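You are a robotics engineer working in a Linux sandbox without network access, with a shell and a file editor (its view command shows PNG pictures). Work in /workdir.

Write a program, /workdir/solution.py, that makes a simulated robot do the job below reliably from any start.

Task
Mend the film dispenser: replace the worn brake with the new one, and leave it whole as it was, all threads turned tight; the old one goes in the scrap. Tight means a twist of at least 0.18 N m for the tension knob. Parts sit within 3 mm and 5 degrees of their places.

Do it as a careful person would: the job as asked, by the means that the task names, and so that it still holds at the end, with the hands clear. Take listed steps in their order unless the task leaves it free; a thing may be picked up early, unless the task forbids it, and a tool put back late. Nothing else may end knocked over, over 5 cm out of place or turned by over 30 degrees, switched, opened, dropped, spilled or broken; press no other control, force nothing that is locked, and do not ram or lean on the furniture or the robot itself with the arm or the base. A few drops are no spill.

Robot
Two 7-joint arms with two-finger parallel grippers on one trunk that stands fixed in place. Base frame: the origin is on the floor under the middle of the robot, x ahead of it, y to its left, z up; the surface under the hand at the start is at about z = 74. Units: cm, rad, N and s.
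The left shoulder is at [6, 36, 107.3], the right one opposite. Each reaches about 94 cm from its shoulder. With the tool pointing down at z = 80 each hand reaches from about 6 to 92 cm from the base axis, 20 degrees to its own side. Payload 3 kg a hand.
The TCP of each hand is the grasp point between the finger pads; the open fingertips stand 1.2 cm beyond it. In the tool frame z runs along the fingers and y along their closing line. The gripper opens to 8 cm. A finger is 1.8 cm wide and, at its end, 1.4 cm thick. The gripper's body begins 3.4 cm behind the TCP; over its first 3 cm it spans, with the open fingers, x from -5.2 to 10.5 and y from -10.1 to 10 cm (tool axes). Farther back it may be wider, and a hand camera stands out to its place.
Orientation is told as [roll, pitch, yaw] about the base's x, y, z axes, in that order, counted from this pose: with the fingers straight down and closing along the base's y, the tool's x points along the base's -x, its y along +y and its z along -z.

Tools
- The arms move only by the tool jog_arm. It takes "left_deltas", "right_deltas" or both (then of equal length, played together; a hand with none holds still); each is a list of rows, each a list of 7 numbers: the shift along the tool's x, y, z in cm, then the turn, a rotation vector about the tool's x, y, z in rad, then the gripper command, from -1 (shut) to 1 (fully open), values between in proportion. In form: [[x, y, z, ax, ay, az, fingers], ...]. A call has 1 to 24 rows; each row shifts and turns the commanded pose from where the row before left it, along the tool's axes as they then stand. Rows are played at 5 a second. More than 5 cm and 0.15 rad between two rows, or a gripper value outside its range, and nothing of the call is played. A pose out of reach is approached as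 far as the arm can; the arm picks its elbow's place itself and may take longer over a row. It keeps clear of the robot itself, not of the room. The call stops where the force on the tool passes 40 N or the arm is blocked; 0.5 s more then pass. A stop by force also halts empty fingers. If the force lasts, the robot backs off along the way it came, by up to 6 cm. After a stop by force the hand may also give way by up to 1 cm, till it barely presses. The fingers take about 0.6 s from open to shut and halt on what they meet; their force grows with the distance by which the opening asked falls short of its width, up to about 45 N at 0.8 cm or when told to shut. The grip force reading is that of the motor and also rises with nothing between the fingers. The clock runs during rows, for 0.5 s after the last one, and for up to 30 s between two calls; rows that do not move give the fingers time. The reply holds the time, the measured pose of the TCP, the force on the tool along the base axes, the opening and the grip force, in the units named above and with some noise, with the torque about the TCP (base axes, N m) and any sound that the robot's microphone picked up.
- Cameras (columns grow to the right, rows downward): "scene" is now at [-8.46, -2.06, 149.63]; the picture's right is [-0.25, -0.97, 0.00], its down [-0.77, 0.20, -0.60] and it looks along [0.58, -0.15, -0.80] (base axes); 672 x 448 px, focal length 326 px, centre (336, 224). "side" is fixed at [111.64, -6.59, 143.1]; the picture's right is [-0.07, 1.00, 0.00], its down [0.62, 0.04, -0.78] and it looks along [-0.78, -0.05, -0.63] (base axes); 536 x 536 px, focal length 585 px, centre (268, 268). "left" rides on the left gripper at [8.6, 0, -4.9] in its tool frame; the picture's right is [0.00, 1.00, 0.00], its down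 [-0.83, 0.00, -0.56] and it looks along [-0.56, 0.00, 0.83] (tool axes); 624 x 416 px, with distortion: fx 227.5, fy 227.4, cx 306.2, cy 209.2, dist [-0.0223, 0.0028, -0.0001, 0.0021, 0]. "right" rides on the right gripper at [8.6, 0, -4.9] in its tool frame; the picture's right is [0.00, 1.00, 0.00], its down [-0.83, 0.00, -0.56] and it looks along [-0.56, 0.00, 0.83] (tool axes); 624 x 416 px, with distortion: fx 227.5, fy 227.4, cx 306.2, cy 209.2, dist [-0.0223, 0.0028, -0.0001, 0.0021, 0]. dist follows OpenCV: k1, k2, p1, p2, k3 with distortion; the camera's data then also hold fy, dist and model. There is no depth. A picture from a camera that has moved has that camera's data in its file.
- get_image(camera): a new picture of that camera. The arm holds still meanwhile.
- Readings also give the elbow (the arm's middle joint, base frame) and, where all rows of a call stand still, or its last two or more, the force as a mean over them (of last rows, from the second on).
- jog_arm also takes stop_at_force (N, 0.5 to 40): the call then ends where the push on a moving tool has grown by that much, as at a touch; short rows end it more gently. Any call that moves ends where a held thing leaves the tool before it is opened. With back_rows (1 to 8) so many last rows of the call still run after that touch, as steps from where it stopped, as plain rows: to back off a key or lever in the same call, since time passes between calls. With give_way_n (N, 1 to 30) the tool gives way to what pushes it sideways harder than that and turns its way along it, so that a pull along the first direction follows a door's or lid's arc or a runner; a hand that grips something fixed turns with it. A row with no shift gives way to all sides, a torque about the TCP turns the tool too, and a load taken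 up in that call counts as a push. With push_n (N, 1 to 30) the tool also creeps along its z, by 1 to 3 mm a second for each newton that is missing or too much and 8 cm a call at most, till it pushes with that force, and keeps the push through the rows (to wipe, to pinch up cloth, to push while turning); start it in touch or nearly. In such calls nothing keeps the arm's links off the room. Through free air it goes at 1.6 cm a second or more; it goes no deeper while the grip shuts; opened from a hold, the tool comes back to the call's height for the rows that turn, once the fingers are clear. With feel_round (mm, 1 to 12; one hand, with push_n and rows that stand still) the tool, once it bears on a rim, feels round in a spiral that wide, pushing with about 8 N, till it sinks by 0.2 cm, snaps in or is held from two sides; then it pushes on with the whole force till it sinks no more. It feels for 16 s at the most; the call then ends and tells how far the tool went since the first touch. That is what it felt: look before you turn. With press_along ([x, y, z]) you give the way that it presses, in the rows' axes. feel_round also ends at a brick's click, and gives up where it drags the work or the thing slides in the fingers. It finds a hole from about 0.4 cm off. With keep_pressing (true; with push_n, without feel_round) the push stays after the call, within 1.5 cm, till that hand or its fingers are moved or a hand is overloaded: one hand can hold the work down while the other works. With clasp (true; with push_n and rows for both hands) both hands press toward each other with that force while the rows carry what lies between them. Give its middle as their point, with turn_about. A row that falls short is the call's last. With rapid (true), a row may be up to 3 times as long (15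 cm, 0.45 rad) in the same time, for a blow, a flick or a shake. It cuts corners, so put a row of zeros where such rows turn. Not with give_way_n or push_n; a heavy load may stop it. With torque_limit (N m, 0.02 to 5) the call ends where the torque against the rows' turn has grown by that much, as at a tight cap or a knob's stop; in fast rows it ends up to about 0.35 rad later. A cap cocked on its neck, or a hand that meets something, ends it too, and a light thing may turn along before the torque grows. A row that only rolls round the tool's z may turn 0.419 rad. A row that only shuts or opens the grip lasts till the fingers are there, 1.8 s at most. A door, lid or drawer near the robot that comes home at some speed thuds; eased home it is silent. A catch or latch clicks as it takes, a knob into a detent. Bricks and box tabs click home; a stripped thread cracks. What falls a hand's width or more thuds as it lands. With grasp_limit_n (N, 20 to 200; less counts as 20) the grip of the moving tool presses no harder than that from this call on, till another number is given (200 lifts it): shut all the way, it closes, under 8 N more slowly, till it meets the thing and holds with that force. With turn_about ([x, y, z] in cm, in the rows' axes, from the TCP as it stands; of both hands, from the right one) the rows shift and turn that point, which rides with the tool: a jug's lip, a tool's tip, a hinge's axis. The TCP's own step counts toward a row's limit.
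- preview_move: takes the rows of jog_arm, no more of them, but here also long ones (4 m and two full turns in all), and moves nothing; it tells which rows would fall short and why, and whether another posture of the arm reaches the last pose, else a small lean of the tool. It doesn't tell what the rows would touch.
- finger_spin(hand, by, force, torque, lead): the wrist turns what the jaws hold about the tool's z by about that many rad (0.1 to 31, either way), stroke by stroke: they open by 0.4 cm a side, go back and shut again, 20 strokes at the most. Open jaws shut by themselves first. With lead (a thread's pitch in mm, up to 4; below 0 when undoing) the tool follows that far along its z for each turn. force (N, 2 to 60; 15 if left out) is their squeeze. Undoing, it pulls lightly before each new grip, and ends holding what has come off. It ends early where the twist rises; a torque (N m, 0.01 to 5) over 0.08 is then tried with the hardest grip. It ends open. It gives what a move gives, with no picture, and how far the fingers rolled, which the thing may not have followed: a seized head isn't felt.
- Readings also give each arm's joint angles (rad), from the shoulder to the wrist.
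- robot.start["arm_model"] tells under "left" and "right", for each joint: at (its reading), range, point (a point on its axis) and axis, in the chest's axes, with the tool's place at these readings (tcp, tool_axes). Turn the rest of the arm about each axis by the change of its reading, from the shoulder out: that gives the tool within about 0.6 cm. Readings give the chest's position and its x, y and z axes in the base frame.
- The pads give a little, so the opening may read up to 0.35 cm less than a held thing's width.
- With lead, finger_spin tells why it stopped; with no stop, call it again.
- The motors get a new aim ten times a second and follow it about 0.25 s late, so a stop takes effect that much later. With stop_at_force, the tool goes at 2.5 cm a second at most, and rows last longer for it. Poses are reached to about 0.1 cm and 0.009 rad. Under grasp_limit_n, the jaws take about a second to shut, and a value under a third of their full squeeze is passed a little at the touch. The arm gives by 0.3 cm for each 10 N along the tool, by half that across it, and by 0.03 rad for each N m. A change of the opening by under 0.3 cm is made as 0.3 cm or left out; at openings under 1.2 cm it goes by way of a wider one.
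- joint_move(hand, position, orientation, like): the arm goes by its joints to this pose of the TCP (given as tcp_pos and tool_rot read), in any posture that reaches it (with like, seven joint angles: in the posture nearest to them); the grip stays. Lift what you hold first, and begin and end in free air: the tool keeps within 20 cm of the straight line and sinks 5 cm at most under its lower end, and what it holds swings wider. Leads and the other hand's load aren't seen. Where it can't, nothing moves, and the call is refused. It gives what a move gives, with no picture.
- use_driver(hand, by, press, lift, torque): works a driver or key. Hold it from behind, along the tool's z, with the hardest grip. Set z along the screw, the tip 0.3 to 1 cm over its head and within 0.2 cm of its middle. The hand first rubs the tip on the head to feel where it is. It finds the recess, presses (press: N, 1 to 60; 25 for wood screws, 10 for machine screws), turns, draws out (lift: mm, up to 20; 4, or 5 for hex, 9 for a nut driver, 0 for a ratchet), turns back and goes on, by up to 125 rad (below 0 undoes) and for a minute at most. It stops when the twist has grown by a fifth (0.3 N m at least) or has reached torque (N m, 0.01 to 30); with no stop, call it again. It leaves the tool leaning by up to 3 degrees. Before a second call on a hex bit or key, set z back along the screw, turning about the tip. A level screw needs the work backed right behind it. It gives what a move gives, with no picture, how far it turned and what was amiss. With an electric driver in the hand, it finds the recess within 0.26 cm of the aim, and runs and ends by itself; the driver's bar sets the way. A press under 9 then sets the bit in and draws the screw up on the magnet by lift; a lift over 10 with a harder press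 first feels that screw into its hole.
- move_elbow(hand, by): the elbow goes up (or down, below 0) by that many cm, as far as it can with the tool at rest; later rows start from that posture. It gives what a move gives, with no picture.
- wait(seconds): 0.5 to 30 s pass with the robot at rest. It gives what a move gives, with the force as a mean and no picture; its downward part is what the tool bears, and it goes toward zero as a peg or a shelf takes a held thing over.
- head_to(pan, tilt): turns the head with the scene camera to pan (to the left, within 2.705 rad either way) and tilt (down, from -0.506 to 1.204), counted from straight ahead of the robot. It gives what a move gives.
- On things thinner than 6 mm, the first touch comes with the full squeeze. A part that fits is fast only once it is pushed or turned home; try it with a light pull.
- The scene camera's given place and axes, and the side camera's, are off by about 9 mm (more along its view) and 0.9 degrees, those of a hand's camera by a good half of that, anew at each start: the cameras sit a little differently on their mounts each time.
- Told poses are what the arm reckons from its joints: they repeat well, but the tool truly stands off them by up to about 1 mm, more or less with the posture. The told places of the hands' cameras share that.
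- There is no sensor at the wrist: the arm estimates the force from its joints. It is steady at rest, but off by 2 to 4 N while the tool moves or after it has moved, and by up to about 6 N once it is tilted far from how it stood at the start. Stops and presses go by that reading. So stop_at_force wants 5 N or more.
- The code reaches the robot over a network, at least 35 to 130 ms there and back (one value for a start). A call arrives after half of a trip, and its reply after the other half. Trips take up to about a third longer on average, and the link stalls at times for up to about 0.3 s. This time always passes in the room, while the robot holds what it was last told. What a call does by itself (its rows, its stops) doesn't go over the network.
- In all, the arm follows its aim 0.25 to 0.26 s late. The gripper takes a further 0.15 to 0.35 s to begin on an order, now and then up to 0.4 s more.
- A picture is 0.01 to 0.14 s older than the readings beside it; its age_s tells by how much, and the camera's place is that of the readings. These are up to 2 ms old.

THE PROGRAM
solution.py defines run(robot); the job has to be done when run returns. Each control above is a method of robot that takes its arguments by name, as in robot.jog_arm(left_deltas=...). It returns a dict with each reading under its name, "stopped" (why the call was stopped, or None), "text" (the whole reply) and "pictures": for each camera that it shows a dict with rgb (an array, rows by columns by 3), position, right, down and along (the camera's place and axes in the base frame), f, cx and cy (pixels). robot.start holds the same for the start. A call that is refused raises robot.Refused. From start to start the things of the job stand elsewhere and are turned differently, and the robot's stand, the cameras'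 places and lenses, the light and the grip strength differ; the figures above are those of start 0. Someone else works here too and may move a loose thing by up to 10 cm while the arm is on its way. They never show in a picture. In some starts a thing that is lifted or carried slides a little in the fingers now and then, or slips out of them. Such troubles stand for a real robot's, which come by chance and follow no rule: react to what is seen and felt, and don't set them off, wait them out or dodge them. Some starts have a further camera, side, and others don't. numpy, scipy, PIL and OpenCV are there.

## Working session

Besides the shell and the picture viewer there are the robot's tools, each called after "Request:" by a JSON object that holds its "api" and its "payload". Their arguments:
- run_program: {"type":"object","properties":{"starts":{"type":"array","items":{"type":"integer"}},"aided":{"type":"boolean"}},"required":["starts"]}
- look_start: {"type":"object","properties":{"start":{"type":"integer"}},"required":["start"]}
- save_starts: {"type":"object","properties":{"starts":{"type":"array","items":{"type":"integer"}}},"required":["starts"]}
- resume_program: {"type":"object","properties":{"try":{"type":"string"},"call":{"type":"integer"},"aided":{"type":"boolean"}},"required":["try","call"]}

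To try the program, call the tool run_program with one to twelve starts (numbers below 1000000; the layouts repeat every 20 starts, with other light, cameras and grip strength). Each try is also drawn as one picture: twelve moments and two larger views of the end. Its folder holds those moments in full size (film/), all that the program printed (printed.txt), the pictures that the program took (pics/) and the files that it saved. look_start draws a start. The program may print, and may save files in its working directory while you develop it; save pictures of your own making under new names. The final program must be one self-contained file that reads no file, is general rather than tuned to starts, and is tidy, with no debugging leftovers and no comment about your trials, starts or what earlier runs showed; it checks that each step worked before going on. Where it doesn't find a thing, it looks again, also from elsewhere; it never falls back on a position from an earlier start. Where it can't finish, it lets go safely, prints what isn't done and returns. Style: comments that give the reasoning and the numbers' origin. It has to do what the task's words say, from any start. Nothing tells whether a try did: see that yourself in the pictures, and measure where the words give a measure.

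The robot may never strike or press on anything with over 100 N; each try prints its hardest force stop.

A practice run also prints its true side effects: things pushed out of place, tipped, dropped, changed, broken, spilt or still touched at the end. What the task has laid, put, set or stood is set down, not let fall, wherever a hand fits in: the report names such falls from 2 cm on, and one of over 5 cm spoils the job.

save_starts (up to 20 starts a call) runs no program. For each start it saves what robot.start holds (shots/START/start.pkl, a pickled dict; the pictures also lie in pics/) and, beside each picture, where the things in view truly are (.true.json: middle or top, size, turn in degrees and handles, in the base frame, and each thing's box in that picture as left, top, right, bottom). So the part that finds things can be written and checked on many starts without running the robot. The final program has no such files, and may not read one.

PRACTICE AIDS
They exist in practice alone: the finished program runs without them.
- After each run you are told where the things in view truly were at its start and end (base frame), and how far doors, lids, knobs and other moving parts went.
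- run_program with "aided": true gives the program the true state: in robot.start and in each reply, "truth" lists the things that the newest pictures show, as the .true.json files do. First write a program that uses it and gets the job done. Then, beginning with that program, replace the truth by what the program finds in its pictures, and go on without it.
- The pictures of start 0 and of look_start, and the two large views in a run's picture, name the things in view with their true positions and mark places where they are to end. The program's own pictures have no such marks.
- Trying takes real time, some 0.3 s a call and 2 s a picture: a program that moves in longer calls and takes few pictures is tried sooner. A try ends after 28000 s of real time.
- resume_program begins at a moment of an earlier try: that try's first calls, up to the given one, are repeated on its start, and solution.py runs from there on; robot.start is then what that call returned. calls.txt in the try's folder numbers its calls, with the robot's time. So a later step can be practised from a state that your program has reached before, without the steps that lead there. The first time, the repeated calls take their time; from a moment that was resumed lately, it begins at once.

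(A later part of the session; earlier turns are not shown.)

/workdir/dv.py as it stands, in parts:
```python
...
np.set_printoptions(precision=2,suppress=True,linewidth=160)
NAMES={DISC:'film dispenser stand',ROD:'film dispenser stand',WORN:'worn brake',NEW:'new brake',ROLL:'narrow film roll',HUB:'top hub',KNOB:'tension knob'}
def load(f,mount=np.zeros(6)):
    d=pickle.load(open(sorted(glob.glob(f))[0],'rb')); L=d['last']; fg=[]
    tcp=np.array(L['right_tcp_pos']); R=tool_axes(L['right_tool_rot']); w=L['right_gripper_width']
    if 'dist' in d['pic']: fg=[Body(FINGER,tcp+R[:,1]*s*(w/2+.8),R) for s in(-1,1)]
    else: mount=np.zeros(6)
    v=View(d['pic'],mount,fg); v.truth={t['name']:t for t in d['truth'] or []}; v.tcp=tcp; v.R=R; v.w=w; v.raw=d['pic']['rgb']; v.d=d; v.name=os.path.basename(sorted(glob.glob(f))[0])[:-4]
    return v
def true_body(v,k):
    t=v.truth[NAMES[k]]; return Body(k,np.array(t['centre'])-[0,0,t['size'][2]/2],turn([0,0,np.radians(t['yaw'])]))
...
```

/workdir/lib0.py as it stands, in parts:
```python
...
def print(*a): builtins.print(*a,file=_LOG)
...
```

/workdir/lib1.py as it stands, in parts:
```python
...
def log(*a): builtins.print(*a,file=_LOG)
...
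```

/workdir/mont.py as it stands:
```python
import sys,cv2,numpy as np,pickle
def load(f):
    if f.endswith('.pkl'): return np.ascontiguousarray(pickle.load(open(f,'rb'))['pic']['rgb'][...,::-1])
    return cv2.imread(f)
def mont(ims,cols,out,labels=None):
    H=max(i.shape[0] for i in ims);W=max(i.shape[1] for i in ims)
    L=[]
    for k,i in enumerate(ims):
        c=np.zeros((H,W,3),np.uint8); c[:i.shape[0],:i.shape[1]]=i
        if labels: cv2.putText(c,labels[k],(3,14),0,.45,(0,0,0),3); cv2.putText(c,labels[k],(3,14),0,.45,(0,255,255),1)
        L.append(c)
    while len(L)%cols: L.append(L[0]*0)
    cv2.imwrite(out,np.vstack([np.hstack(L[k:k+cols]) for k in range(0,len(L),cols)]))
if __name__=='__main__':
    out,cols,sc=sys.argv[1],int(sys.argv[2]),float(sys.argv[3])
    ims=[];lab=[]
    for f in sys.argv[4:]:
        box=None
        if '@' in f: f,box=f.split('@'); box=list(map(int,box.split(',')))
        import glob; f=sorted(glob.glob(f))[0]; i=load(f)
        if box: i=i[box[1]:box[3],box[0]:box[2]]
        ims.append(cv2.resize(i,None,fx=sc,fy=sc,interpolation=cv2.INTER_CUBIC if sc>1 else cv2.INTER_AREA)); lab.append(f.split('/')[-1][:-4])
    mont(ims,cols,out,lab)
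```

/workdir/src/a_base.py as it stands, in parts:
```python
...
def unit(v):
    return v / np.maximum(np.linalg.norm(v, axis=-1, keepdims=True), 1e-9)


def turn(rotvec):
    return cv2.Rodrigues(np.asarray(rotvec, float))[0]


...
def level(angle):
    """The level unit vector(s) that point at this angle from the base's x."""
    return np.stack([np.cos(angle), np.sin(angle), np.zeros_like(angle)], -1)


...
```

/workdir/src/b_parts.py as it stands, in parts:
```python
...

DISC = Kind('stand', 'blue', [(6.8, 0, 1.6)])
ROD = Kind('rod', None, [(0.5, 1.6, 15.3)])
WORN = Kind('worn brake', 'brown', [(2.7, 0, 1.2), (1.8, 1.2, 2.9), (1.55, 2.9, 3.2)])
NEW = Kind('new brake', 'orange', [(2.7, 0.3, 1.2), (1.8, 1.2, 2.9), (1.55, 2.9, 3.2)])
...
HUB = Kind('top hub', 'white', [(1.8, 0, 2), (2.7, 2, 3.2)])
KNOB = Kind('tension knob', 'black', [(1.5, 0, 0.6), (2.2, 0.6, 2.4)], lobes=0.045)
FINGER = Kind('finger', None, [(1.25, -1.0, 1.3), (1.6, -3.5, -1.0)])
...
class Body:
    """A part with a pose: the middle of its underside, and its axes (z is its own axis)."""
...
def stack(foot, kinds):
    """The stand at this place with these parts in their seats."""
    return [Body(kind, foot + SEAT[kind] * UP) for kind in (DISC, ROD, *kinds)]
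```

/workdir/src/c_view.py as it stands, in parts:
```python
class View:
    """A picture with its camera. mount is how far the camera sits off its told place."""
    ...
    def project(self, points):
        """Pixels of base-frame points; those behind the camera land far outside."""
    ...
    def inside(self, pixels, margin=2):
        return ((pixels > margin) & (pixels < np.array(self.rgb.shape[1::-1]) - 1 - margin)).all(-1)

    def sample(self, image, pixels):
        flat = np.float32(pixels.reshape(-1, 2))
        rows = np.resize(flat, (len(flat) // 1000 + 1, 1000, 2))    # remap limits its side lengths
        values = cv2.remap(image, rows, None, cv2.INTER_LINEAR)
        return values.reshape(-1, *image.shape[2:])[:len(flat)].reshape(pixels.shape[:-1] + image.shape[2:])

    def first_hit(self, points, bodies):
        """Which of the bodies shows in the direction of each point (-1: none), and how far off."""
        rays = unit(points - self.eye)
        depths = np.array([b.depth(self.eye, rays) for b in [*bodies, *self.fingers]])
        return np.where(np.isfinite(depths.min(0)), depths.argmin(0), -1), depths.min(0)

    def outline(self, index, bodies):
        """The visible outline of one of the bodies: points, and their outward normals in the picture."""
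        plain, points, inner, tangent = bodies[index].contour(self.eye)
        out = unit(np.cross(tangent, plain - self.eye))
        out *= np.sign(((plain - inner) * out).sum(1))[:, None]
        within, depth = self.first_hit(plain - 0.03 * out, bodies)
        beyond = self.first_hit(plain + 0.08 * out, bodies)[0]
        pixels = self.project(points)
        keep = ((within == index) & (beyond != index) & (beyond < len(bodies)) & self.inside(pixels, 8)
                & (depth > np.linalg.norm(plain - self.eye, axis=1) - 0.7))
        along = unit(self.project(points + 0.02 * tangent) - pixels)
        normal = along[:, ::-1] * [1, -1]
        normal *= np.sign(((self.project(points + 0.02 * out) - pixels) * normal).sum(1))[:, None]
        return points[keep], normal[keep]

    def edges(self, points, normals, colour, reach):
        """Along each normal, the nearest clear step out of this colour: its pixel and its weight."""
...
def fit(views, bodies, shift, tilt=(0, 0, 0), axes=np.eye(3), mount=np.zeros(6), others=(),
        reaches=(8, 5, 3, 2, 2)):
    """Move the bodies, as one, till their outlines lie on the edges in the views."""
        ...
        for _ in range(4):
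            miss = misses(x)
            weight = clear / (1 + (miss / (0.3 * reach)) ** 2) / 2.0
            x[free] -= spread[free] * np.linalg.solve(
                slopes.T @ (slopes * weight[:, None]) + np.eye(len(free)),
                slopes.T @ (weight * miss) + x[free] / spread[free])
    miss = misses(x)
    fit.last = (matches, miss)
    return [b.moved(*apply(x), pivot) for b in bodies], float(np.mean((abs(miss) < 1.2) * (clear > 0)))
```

View /workdir/v/a.png

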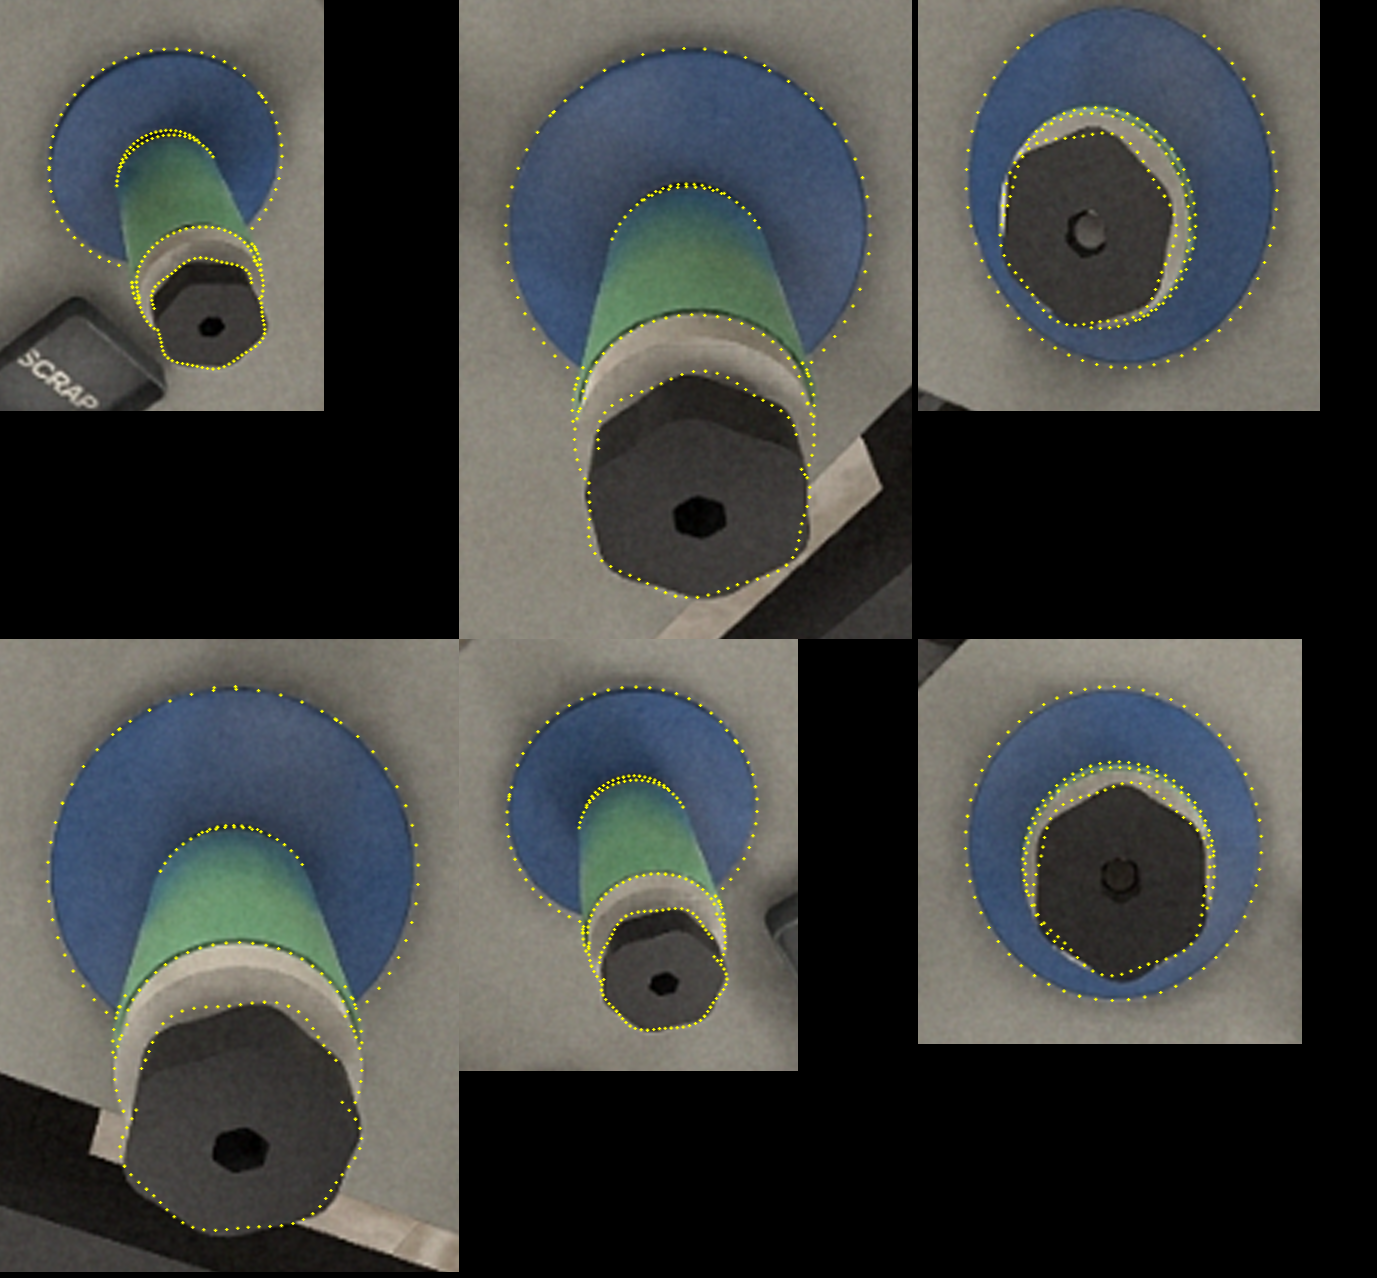

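```bash
cd /workdir; python3 - <<'E'
s=open('src/c_view.py').read()
s=s.replace("""        within, depth = self.first_hit(plain - 0.03 * out, bodies)
        beyond = self.first_hit(plain + 0.08 * out, bodies)[0]
""","""        within = self.first_hit(plain - 0.02 * out, bodies)[0]
        beyond, depth = self.first_hit(plain + 0.04 * out, bodies)
""")
s=s.replace("""        keep = ((within == index) & (beyond != index) & (beyond < len(bodies)) & self.inside(pixels, 8)
                & (depth > np.linalg.norm(plain - self.eye, axis=1) - 0.7))""","""        keep = ((within == index) & (beyond != index) & self.inside(pixels, 8)
                & (depth > np.linalg.norm(plain - self.eye, axis=1) - 0.3))""")
open('src/c_view.py','w').write(s)
E
cat >> dv.py <<'E'
from collections import defaultdict
def resid(v,B,acc,others=(),reach=2):
    for i,b in enumerate(B):
        if not b.kind.colour: continue
        p,n=v.outline(i,[*B,*others])
        if not len(p): continue
        e,w=v.edges(p,n,b.kind.colour,reach); m=((e-v.project(p))*n).sum(1)*((p-v.eye)@v.axes[:,2])/v.focal[0]
        l=(p-b.foot)@b.axes; 
        ray=unit(p-v.eye); rad=unit(l*[1,1,0])@b.axes.T; tg=np.cross(b.axis,rad); o=unit(np.cross(tg,ray)); o*=np.sign((o*rad).sum(1))[:,None]
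        for k in range(len(p)):
            z=round(l[k,2],2); rim=z in np.round(b.kind.cylinders[:,1:],2)
            if w[k]>.3: acc[b.kind.name,z if rim else -1].append((m[k],(o[k]@rad[k]) if rim else 1,o[k]@b.axis if rim else 0))
def report(acc):
    for k in sorted(acc):
        a=np.array(acc[k]); 
        sol=np.linalg.solve(a[:,1:].T@a[:,1:]+.02*np.eye(2),a[:,1:].T@a[:,0])
        print(k,len(a),'med %.3f sd %.3f'%(np.median(a[:,0]),a[:,0].std()),'dr %.3f dz %.3f'%tuple(sol))
def calib(vs):
    T=true_body(vs[0],DISC).foot
    B=stack(T,[WORN,ROLL,HUB,KNOB]); B[-1].axes=true_body(vs[0],KNOB).axes
    B,q=fit(vs,B,(1,1,.3),(0,0,.5),mount=[.5]*3+[.01]*3,reaches=(20,14,8,5,3,2,2,2))
    return B,q,T
E
cat > t.py <<'E'
from dv import *
acc=defaultdict(list)
for s in (1,5,8,12,16):
    vs=[load(f) for f in sorted(glob.glob(f'runs/012_start{s}/p*_cal.pkl'))]
    B,q,T=calib(vs)
    print(s,round(q,2),B[0].foot-T,vs[0].mount[:3],np.degrees(vs[0].mount[3:]),'spin',round(np.degrees(np.arctan2(*B[-1].axes[1::-1,0]))-vs[0].truth['tension knob']['yaw'],1))
    o=[]
    for v in vs:
        C,q=fit([v],B,(.3,.3,.3),reaches=(3,2,2)); o.append(C[0].foot-B[0].foot); resid(v,C,acc)
    print('   ',*o)
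report(acc)
E
python3 t.py
```

```text
1 0.19 [-0.19 -1.06  2.13] [0.02 0.64 5.82] [ 0.25  0.73 -0.92] spin -0.6
    [ 0.08  0.06 -0.12] [ 0.07 -0.04  0.14] [ 0.03  0.01 -0.03] [0.01 0.09 0.02] [ 0.18 -0.12  0.03] [ 0.15  0.08 -0.02]
5 0.13 [-0.53 -0.65  2.31] [0.26 0.64 7.62] [-1.76  1.19 -0.24] spin -1.0
    [-0.   -0.07  0.05] [-0.    0.03  0.  ] [-0.03 -0.1  -0.01] [-0.02 -0.11 -0.05] [-0.04  0.02 -0.03] [-0.02 -0.07 -0.07]
8 0.08 [-1.29 -1.47  1.99] [0.62 1.52 6.58] [0.28 0.6  1.27] spin -0.9
    [-0.19 -0.16  0.23] [ 0.03  0.   -0.  ] [ 0.05 -0.01 -0.02] [ 0.01 -0.05  0.13] [-0.27  0.09 -0.05] [-0.03  0.   -0.03]
12 0.18 [-0.59 -1.79  2.79] [0.5  2.14 8.77] [2.04 1.05 0.63] spin -0.1
    [0.01 0.07 0.15] [-0.01 -0.06  0.02] [-0.    0.05 -0.01] [0.03 0.04 0.02] [ 0.02 -0.1  -0.11] [-0.02  0.02 -0.01]
16 0.17 [-0.27 -0.24  3.42] [0.8  1.85 8.01] [-0.58 -0.02 -0.57] spin -0.6
    [-0.04 -0.07  0.09] [ 0.03  0.05 -0.02] [ 0.01 -0.01  0.01] [-0.04 -0.04 -0.  ] [ 0.09  0.07 -0.  ] [0.01 0.04 0.12]
('film roll', -1) 417 med -0.003 sd 0.102 dr -0.009 dz 0.000
('film roll', np.float64(0.0)) 186 med -0.007 sd 0.107 dr 0.012 dz 0.075
('film roll', np.float64(10.0)) 63 med 0.009 sd 0.072 dr 0.007 dz 0.228
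('stand', -1) 16 med -0.167 sd 0.147 dr -0.095 dz 0.000
('stand', np.float64(0.0)) 10 med 0.003 sd 0.120 dr -0.025 dz 0.326
('stand', np.float64(1.6)) 89 med 0.013 sd 0.128 dr -0.007 dz 0.070
('tension knob', np.float64(0.6)) 105 med 0.004 sd 0.081 dr 0.007 dz -0.007
('tension knob', np.float64(2.4)) 119 med 0.001 sd 0.055 dr 0.013 dz -0.012
('top hub', -1) 11 med -0.013 sd 0.052 dr -0.035 dz 0.000
('top hub', np.float64(2.0)) 46 med 0.008 sd 0.103 dr -0.014 dz 0.019
('top hub', np.float64(3.2)) 38 med 0.030 sd 0.063 dr 0.024 dz 0.068
('worn brake', np.float64(0.0)) 35 med 0.088 sd 0.163 dr 0.097 dz 0.071
```

```bash
cd /workdir; python3 - <<'E'
s=open('src/c_view.py').read()
s=s.replace("float(np.mean((abs(miss) < 1.2) * (clear > 0)))","float(np.mean(np.exp(-miss ** 2 / 2) * (clear > 0)))")
s+='''
def spun(views, knob, others=()):
    """The knob turned about its own axis so that its six lobes lie as in the views."""
    tries = [Body(KNOB, knob.foot, knob.axes @ turn(UP * a)) for a in np.radians(range(0, 60, 6))]
    return max(tries, key=lambda b: fit(views, [b], [.1] * 3, others=others, reaches=(3,))[1])

'''
open('src/c_view.py','w').write(s)
s=open('dv.py').read()
s=s.replace("""; B[-1].axes=true_body(vs[0],KNOB).axes
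    B,q=fit(vs,B,(1,1,.3),(0,0,.5),mount=[.5]*3+[.01]*3,reaches=(20,14,8,5,3,2,2,2))""","""
    B,q=fit(vs,B,(1,1,.3),mount=[.5]*3+[.01]*3,reaches=(20,14,8,5))
    B[-1]=spun(vs,B[-1],B[:-1])
    B,q=fit(vs,B,(1,1,.3),mount=[.5]*3+[.01]*3,reaches=(3,2,2))""")
open('dv.py','w').write(s)
E
python3 t.py
```

```text
1 0.81 [-0.1   0.04 -0.02] [ 0.18 -0.58 -0.69] [ 0.04 -0.04 -0.11] spin 93.0
    [0.01 0.04 0.04] [-0.01 -0.01 -0.03] [-0.    0.03 -0.18] [0.01 0.   0.  ] [ 0.08 -0.04 -0.05] [-0.02 -0.01 -0.02]
5 0.79 [-0.01 -0.12 -0.03] [ 0.01 -0.46 -1.43] [-0.54 -0.22 -0.39] spin 90.0
    [ 0.01  0.03 -0.06] [-0.   -0.02 -0.01] [ 0.    0.04 -0.18] [-0.01  0.    0.  ] [ 0.15 -0.02 -0.07] [ 0.   -0.01 -0.14]
8 0.72 [ 0.24 -0.18 -0.04] [ 0.36 -0.01  0.16] [0.07 0.26 0.57] spin 91.0
    [ 0.03  0.04 -0.12] [-0.01 -0.02  0.03] [-0.03  0.    0.02] [0.04 0.   0.03] [ 0.07 -0.05 -0.07] [-0.   -0.03 -0.14]
12 0.79 [ 0.1   0.02 -0.06] [ 0.32 -0.57 -0.32] [-0.43 -0.19 -0.21] spin 91.0
    [ 0.03  0.04 -0.07] [-0.01 -0.01 -0.02] [ 0.01  0.02 -0.05] [-0.02  0.01  0.  ] [ 0.07 -0.06 -0.07] [-0.   -0.01 -0.08]
16 0.81 [-0.07  0.1  -0.1 ] [-0.49 -0.58  0.06] [-0.26 -0.06 -0.05] spin 89.0
    [ 0.04  0.05 -0.07] [ 0.   -0.03 -0.01] [-0.    0.03 -0.17] [-0.01  0.    0.04] [ 0.06  0.   -0.04] [-0.01 -0.02 -0.03]
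('film roll', -1) 1470 med 0.022 sd 0.058 dr 0.015 dz 0.000
('film roll', np.float64(0.0)) 597 med -0.024 sd 0.073 dr -0.007 dz 0.083
('film roll', np.float64(10.0)) 384 med 0.023 sd 0.060 dr 0.036 dz -0.064
('stand', -1) 190 med 0.036 sd 0.049 dr 0.048 dz 0.000
('stand', np.float64(0.0)) 388 med 0.008 sd 0.045 dr 0.034 dz 0.174
('stand', np.float64(1.6)) 1143 med -0.108 sd 0.100 dr 0.027 dz -0.711
('tension knob', np.float64(0.6)) 717 med -0.065 sd 0.054 dr -0.013 dz 0.185
('tension knob', np.float64(2.4)) 1242 med -0.009 sd 0.030 dr 0.001 dz -0.029
('top hub', -1) 112 med 0.000 sd 0.047 dr 0.009 dz 0.000
('top hub', np.float64(2.0)) 659 med 0.002 sd 0.048 dr 0.008 dz 0.025
('top hub', np.float64(3.2)) 624 med 0.042 sd 0.049 dr 0.047 dz 0.032
('worn brake', np.float64(0.0)) 285 med 0.074 sd 0.163 dr 0.117 dz 0.281
```

```bash
cd /workdir; sed -i "s/\[(6.8, 0, 1.6)\]/[(6.8, 0, 1.0)]/; s/(1.5, 0, 0.6), (2.2, 0.6, 2.4)/(1.5, 0, 0.8), (2.2, 0.8, 2.4)/" src/b_parts.py; python3 t.py | tail -14;  python3 mont.py v/a.png 3 2.5 runs/008_start0/p06*@150,0,470,300  runs/012_start16/p09*@230,230,400,416 runs/007_start0/p13*@170,60,450,300 runs/007_start0/p06*@200,200,420,416 runs/007_start0/p01*@200,200,420,416  runs/008_start0/p14*@200,200,420,416
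```

```text
16 0.88 [-0.07  0.09 -0.09] [-0.47 -0.54  0.07] [-0.18 -0.12  0.04] spin 89.0
    [ 0.05  0.03 -0.07] [-0.   -0.02 -0.01] [ 0.    0.02 -0.07] [-0.02 -0.    0.03] [ 0.04  0.02 -0.03] [-0.01 -0.01  0.05]
('film roll', -1) 1468 med 0.017 sd 0.056 dr 0.011 dz 0.000
('film roll', np.float64(0.0)) 592 med -0.028 sd 0.072 dr -0.008 dz 0.091
('film roll', np.float64(10.0)) 384 med 0.018 sd 0.056 dr 0.027 dz -0.036
('stand', -1) 114 med 0.034 sd 0.043 dr 0.047 dz 0.000
('stand', np.float64(0.0)) 401 med 0.006 sd 0.045 dr 0.033 dz 0.200
('stand', np.float64(1.0)) 1219 med -0.010 sd 0.045 dr 0.027 dz -0.176
('tension knob', np.float64(0.8)) 718 med -0.015 sd 0.037 dr -0.011 dz 0.019
('tension knob', np.float64(2.4)) 1244 med -0.015 sd 0.030 dr -0.012 dz -0.010
('top hub', -1) 113 med -0.005 sd 0.049 dr 0.002 dz 0.000
('top hub', np.float64(2.0)) 659 med -0.008 sd 0.049 dr 0.003 dz 0.050
('top hub', np.float64(3.2)) 628 med 0.031 sd 0.047 dr 0.036 dz 0.011
('worn brake', np.float64(0.0)) 279 med 0.089 sd 0.162 dr 0.120 dz 0.272
```

View /workdir/v/a.png

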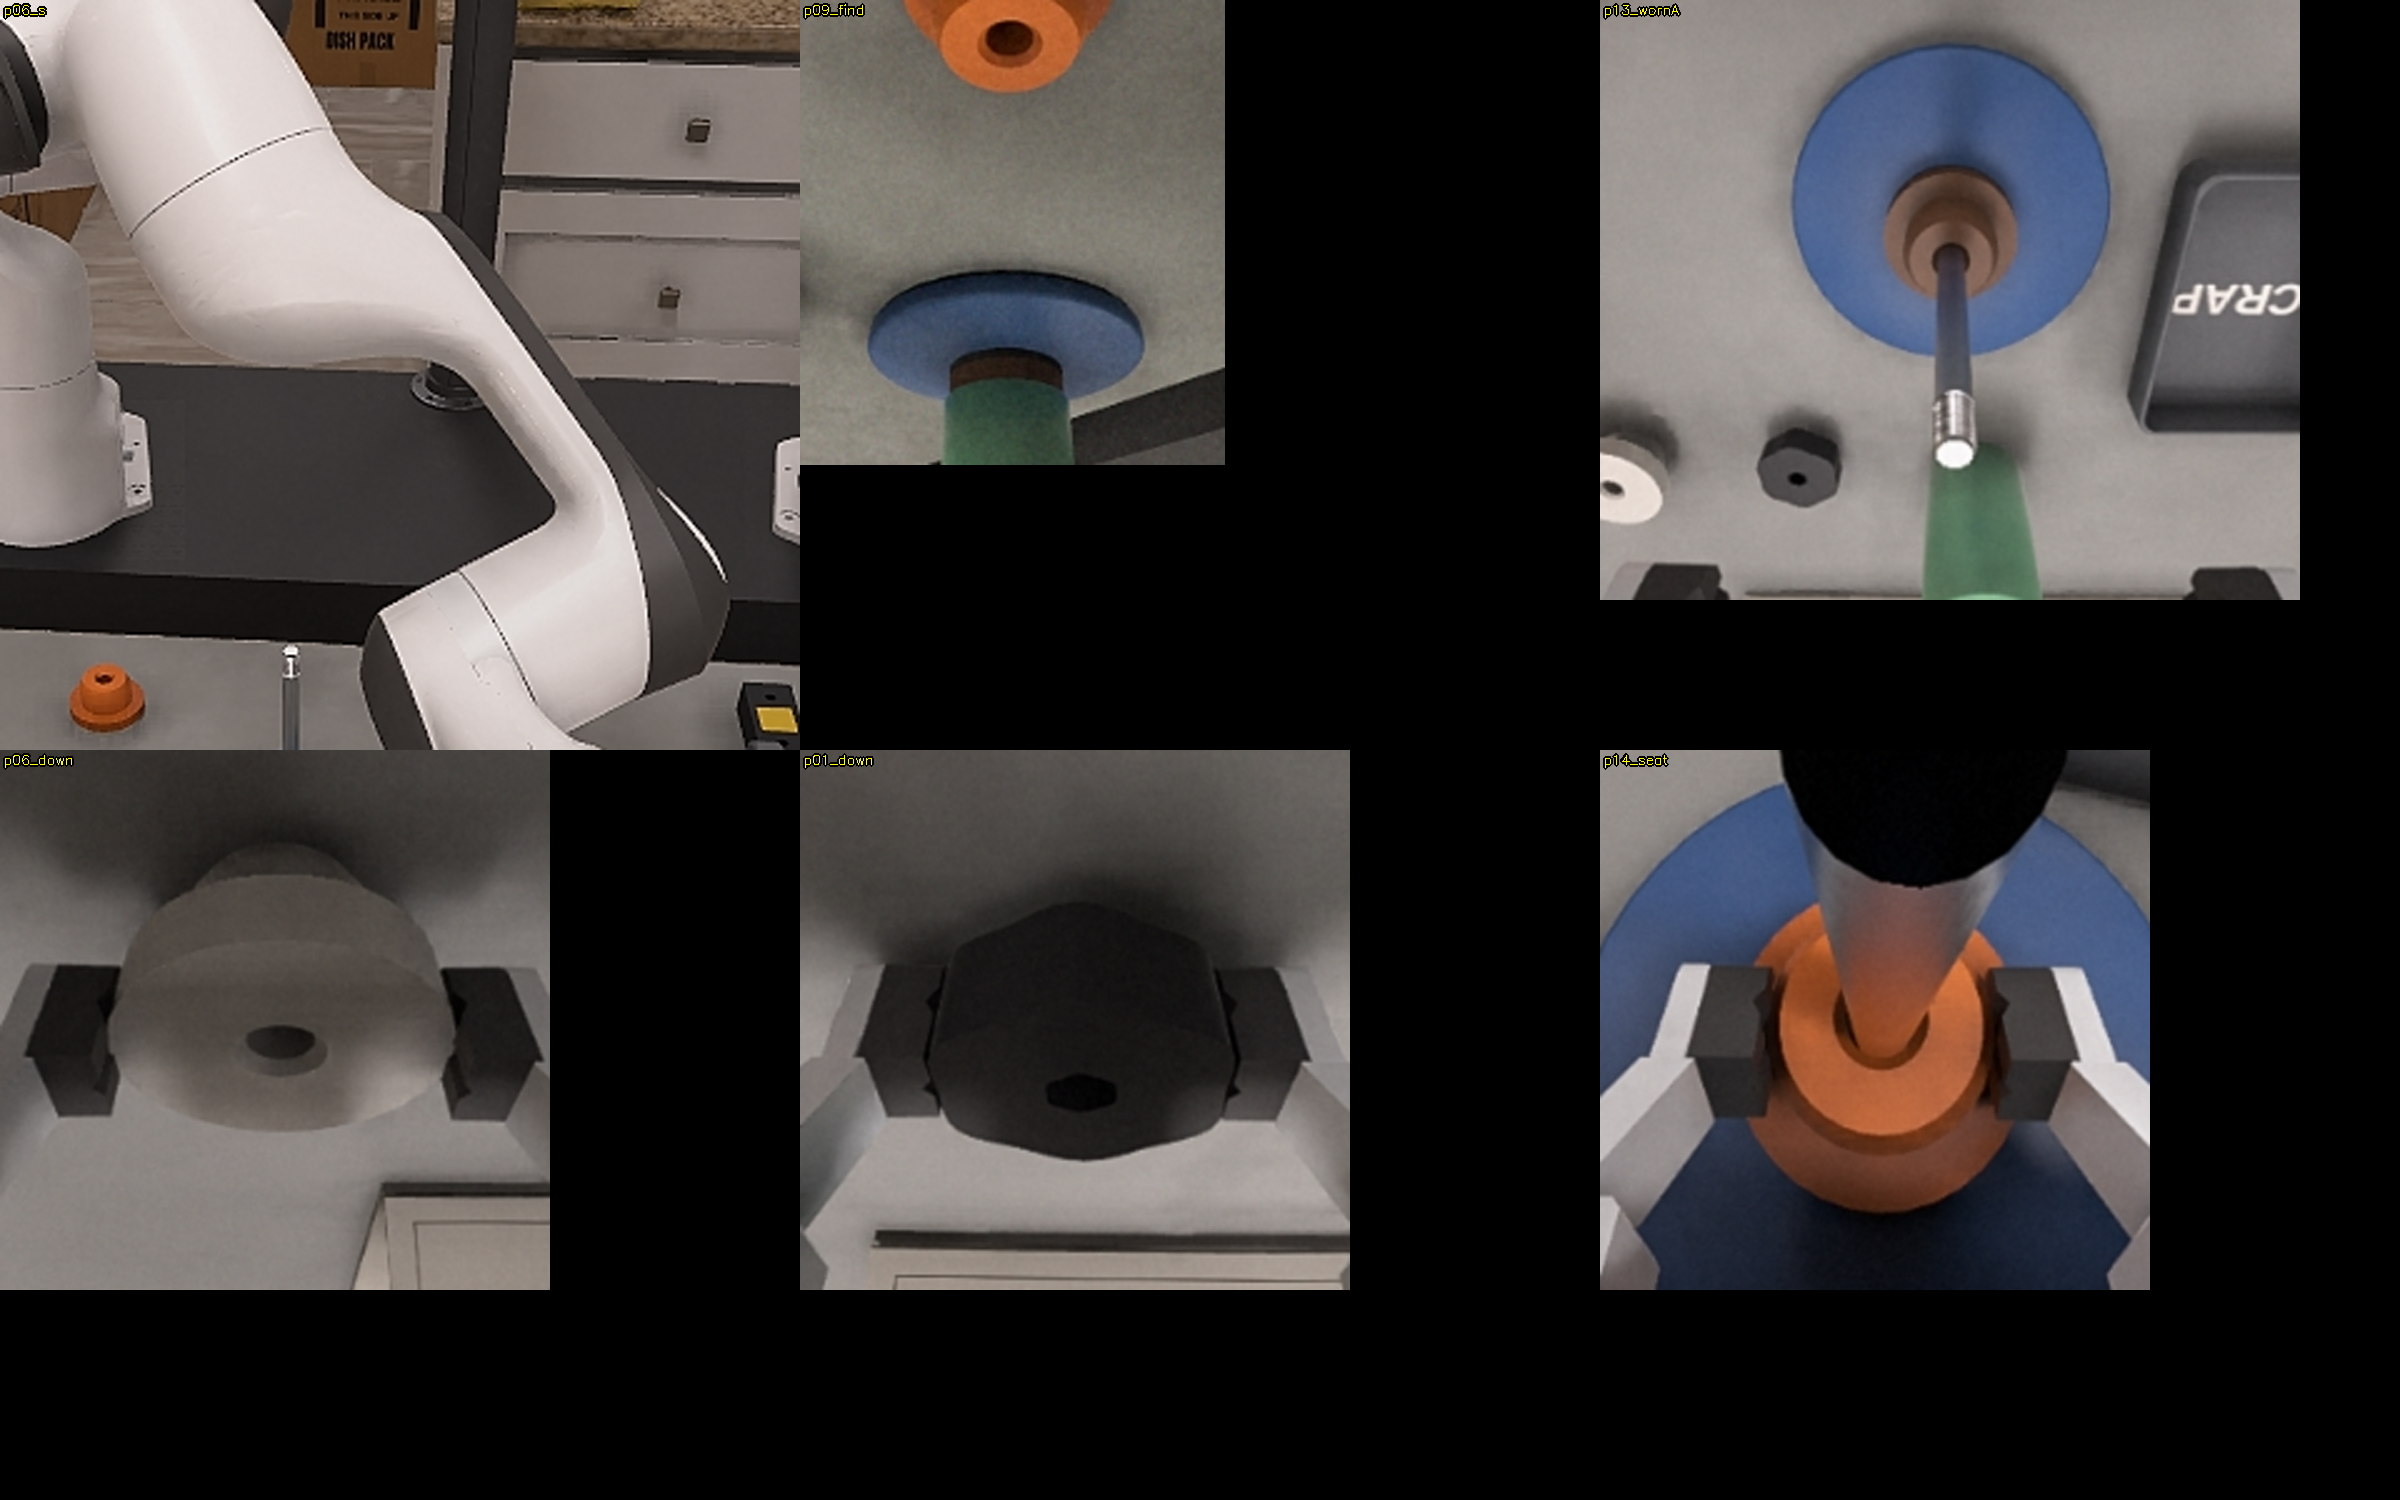

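```bash
cd /workdir; sed -i "s/\[(6.8, 0, 1.0)\]/[(6.82, 0.2, 0.85)]/; s/\[(0.5, 1.6, 15.3)\]/[(0.5, 0.85, 15.3)]/; s/(2.2, 0.8, 2.4)/(2.19, 0.8, 2.4)/" src/b_parts.py
cat >> dv.py <<'E'
import json
def shot(s,cam='scene'):
    d=pickle.load(open(f'/workdir/shots/{s}/start.pkl','rb')); v=View(d['pictures'][cam]); v.raw=d['pictures'][cam]['rgb']
    v.truth={}
    for c in ('side','right','left','scene'):
        t=json.load(open(glob.glob(f'/workdir/shots/{s}/pics/*{c}.true.json')[0])); t=t if isinstance(t,list) else t.get('things',t)
        v.truth.update({x['name']:x for x in t})
    v.start=d; return v
E
cat > t.py <<'E'
from dv import *
S=defaultdict(list)
def stat(v,tag):
    lg=np.log(v.rgb+8); uv=lg[...,[0,2]]-lg[...,1:2]; uv-=np.median(uv[::4,::4].reshape(-1,2),0); L=lg.mean(2)
    T=true_body(v,DISC).foot
    ring=v.project(T+11*level(np.linspace(0,6.28,60))); ring=ring[v.inside(ring)]
    L0=np.median(v.sample(L,ring)); S[tag,'table'].append([*np.median(v.sample(uv,ring),0),L0])
    pts={'disc':T+[0,0,1]+5*level(np.linspace(0,6.28,30)),'roll':T+np.linspace(6,9,9)[:,None]*UP+2.8*unit((v.eye-T)*[1,1,0]),'knob':T+16.2*UP+1.2*level(np.linspace(0,6.28,30))}
    if 'new brake' in v.truth: pts['new']=true_body(v,NEW).foot+1.5*UP+1.2*level(np.linspace(0,6.28,30))
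    if 'scrap' in v.truth: pts['tray']=np.array(v.truth['scrap']['top'])+3*level(np.linspace(0,6.28,30))
    for k,p in pts.items():
        p=v.project(p); p=p[v.inside(p)]
        if len(p)>5: S[tag,k].append([*np.median(v.sample(uv,p),0),np.median(v.sample(L,p))-L0])
for s in range(20):
    stat(shot(s),'scene')
    v=shot(s,'right')
    try: stat(v,'right')
    except Exception as e: pass
for k in sorted(S): a=np.array(S[k]); print(k,len(a),np.percentile(a,10,0),np.median(a,0),np.percentile(a,90,0),a.min(0),a.max(0))
E
python3 t.py 2>&1 | grep -v -i warn
```

```text
('right', 'disc') 18 [-0.29  0.31 -0.44] [-0.27  0.34 -0.38] [-0.24  0.37 -0.35] [-0.31  0.28 -0.47] [-0.2   0.38 -0.33]
('right', 'knob') 16 [-0.03  0.05 -0.84] [-0.01  0.06 -0.73] [-0.01  0.07 -0.63] [-0.03  0.05 -0.88] [-0.    0.07 -0.57]
('right', 'new') 15 [ 0.5  -0.64 -0.6 ] [ 0.58 -0.58 -0.45] [ 0.61 -0.49 -0.22] [ 0.5  -0.69 -0.79] [ 0.63 -0.46 -0.17]
('right', 'roll') 16 [-0.38 -0.19 -0.56] [-0.35 -0.17 -0.45] [-0.33 -0.08 -0.34] [-0.38 -0.2  -0.6 ] [-0.32 -0.07 -0.31]
('right', 'table') 20 [-0.04  0.01  4.93] [-0.03  0.02  5.05] [-0.01  0.03  5.26] [-0.04  0.    4.75] [-0.01  0.03  5.39]
('right', 'tray') 20 [-0.05  0.05 -0.53] [-0.04  0.06 -0.43] [-0.03  0.08 -0.34] [-0.06  0.03 -0.84] [-0.01  0.08 -0.32]
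('scene', 'disc') 20 [-0.27  0.26 -0.42] [-0.25  0.3  -0.38] [-0.22  0.33 -0.34] [-0.29  0.17 -0.44] [-0.22  0.34 -0.27]
('scene', 'knob') 20 [-0.03  0.01 -0.68] [-0.02  0.03 -0.41] [-0.01  0.04 -0.3 ] [-0.03  0.   -0.82] [-0.01  0.05 -0.18]
('scene', 'new') 20 [ 0.35 -0.69 -0.64] [ 0.52 -0.47 -0.37] [ 0.63 -0.22 -0.15] [ 0.1  -0.75 -0.79] [ 0.67 -0.04  0.08]
('scene', 'roll') 20 [-0.38 -0.2  -0.46] [-0.37 -0.18 -0.42] [-0.35 -0.13 -0.34] [-0.4  -0.22 -0.61] [-0.31 -0.03 -0.15]
('scene', 'table') 20 [-0.03 -0.    4.87] [-0.03  0.01  5.1 ] [-0.02  0.01  5.21] [-0.04 -0.    4.75] [-0.02  0.02  5.25]
('scene', 'tray') 20 [-0.05  0.04 -0.41] [-0.04  0.05 -0.33] [-0.03  0.05 -0.29] [-0.05  0.03 -0.48] [-0.03  0.06 -0.28]
```

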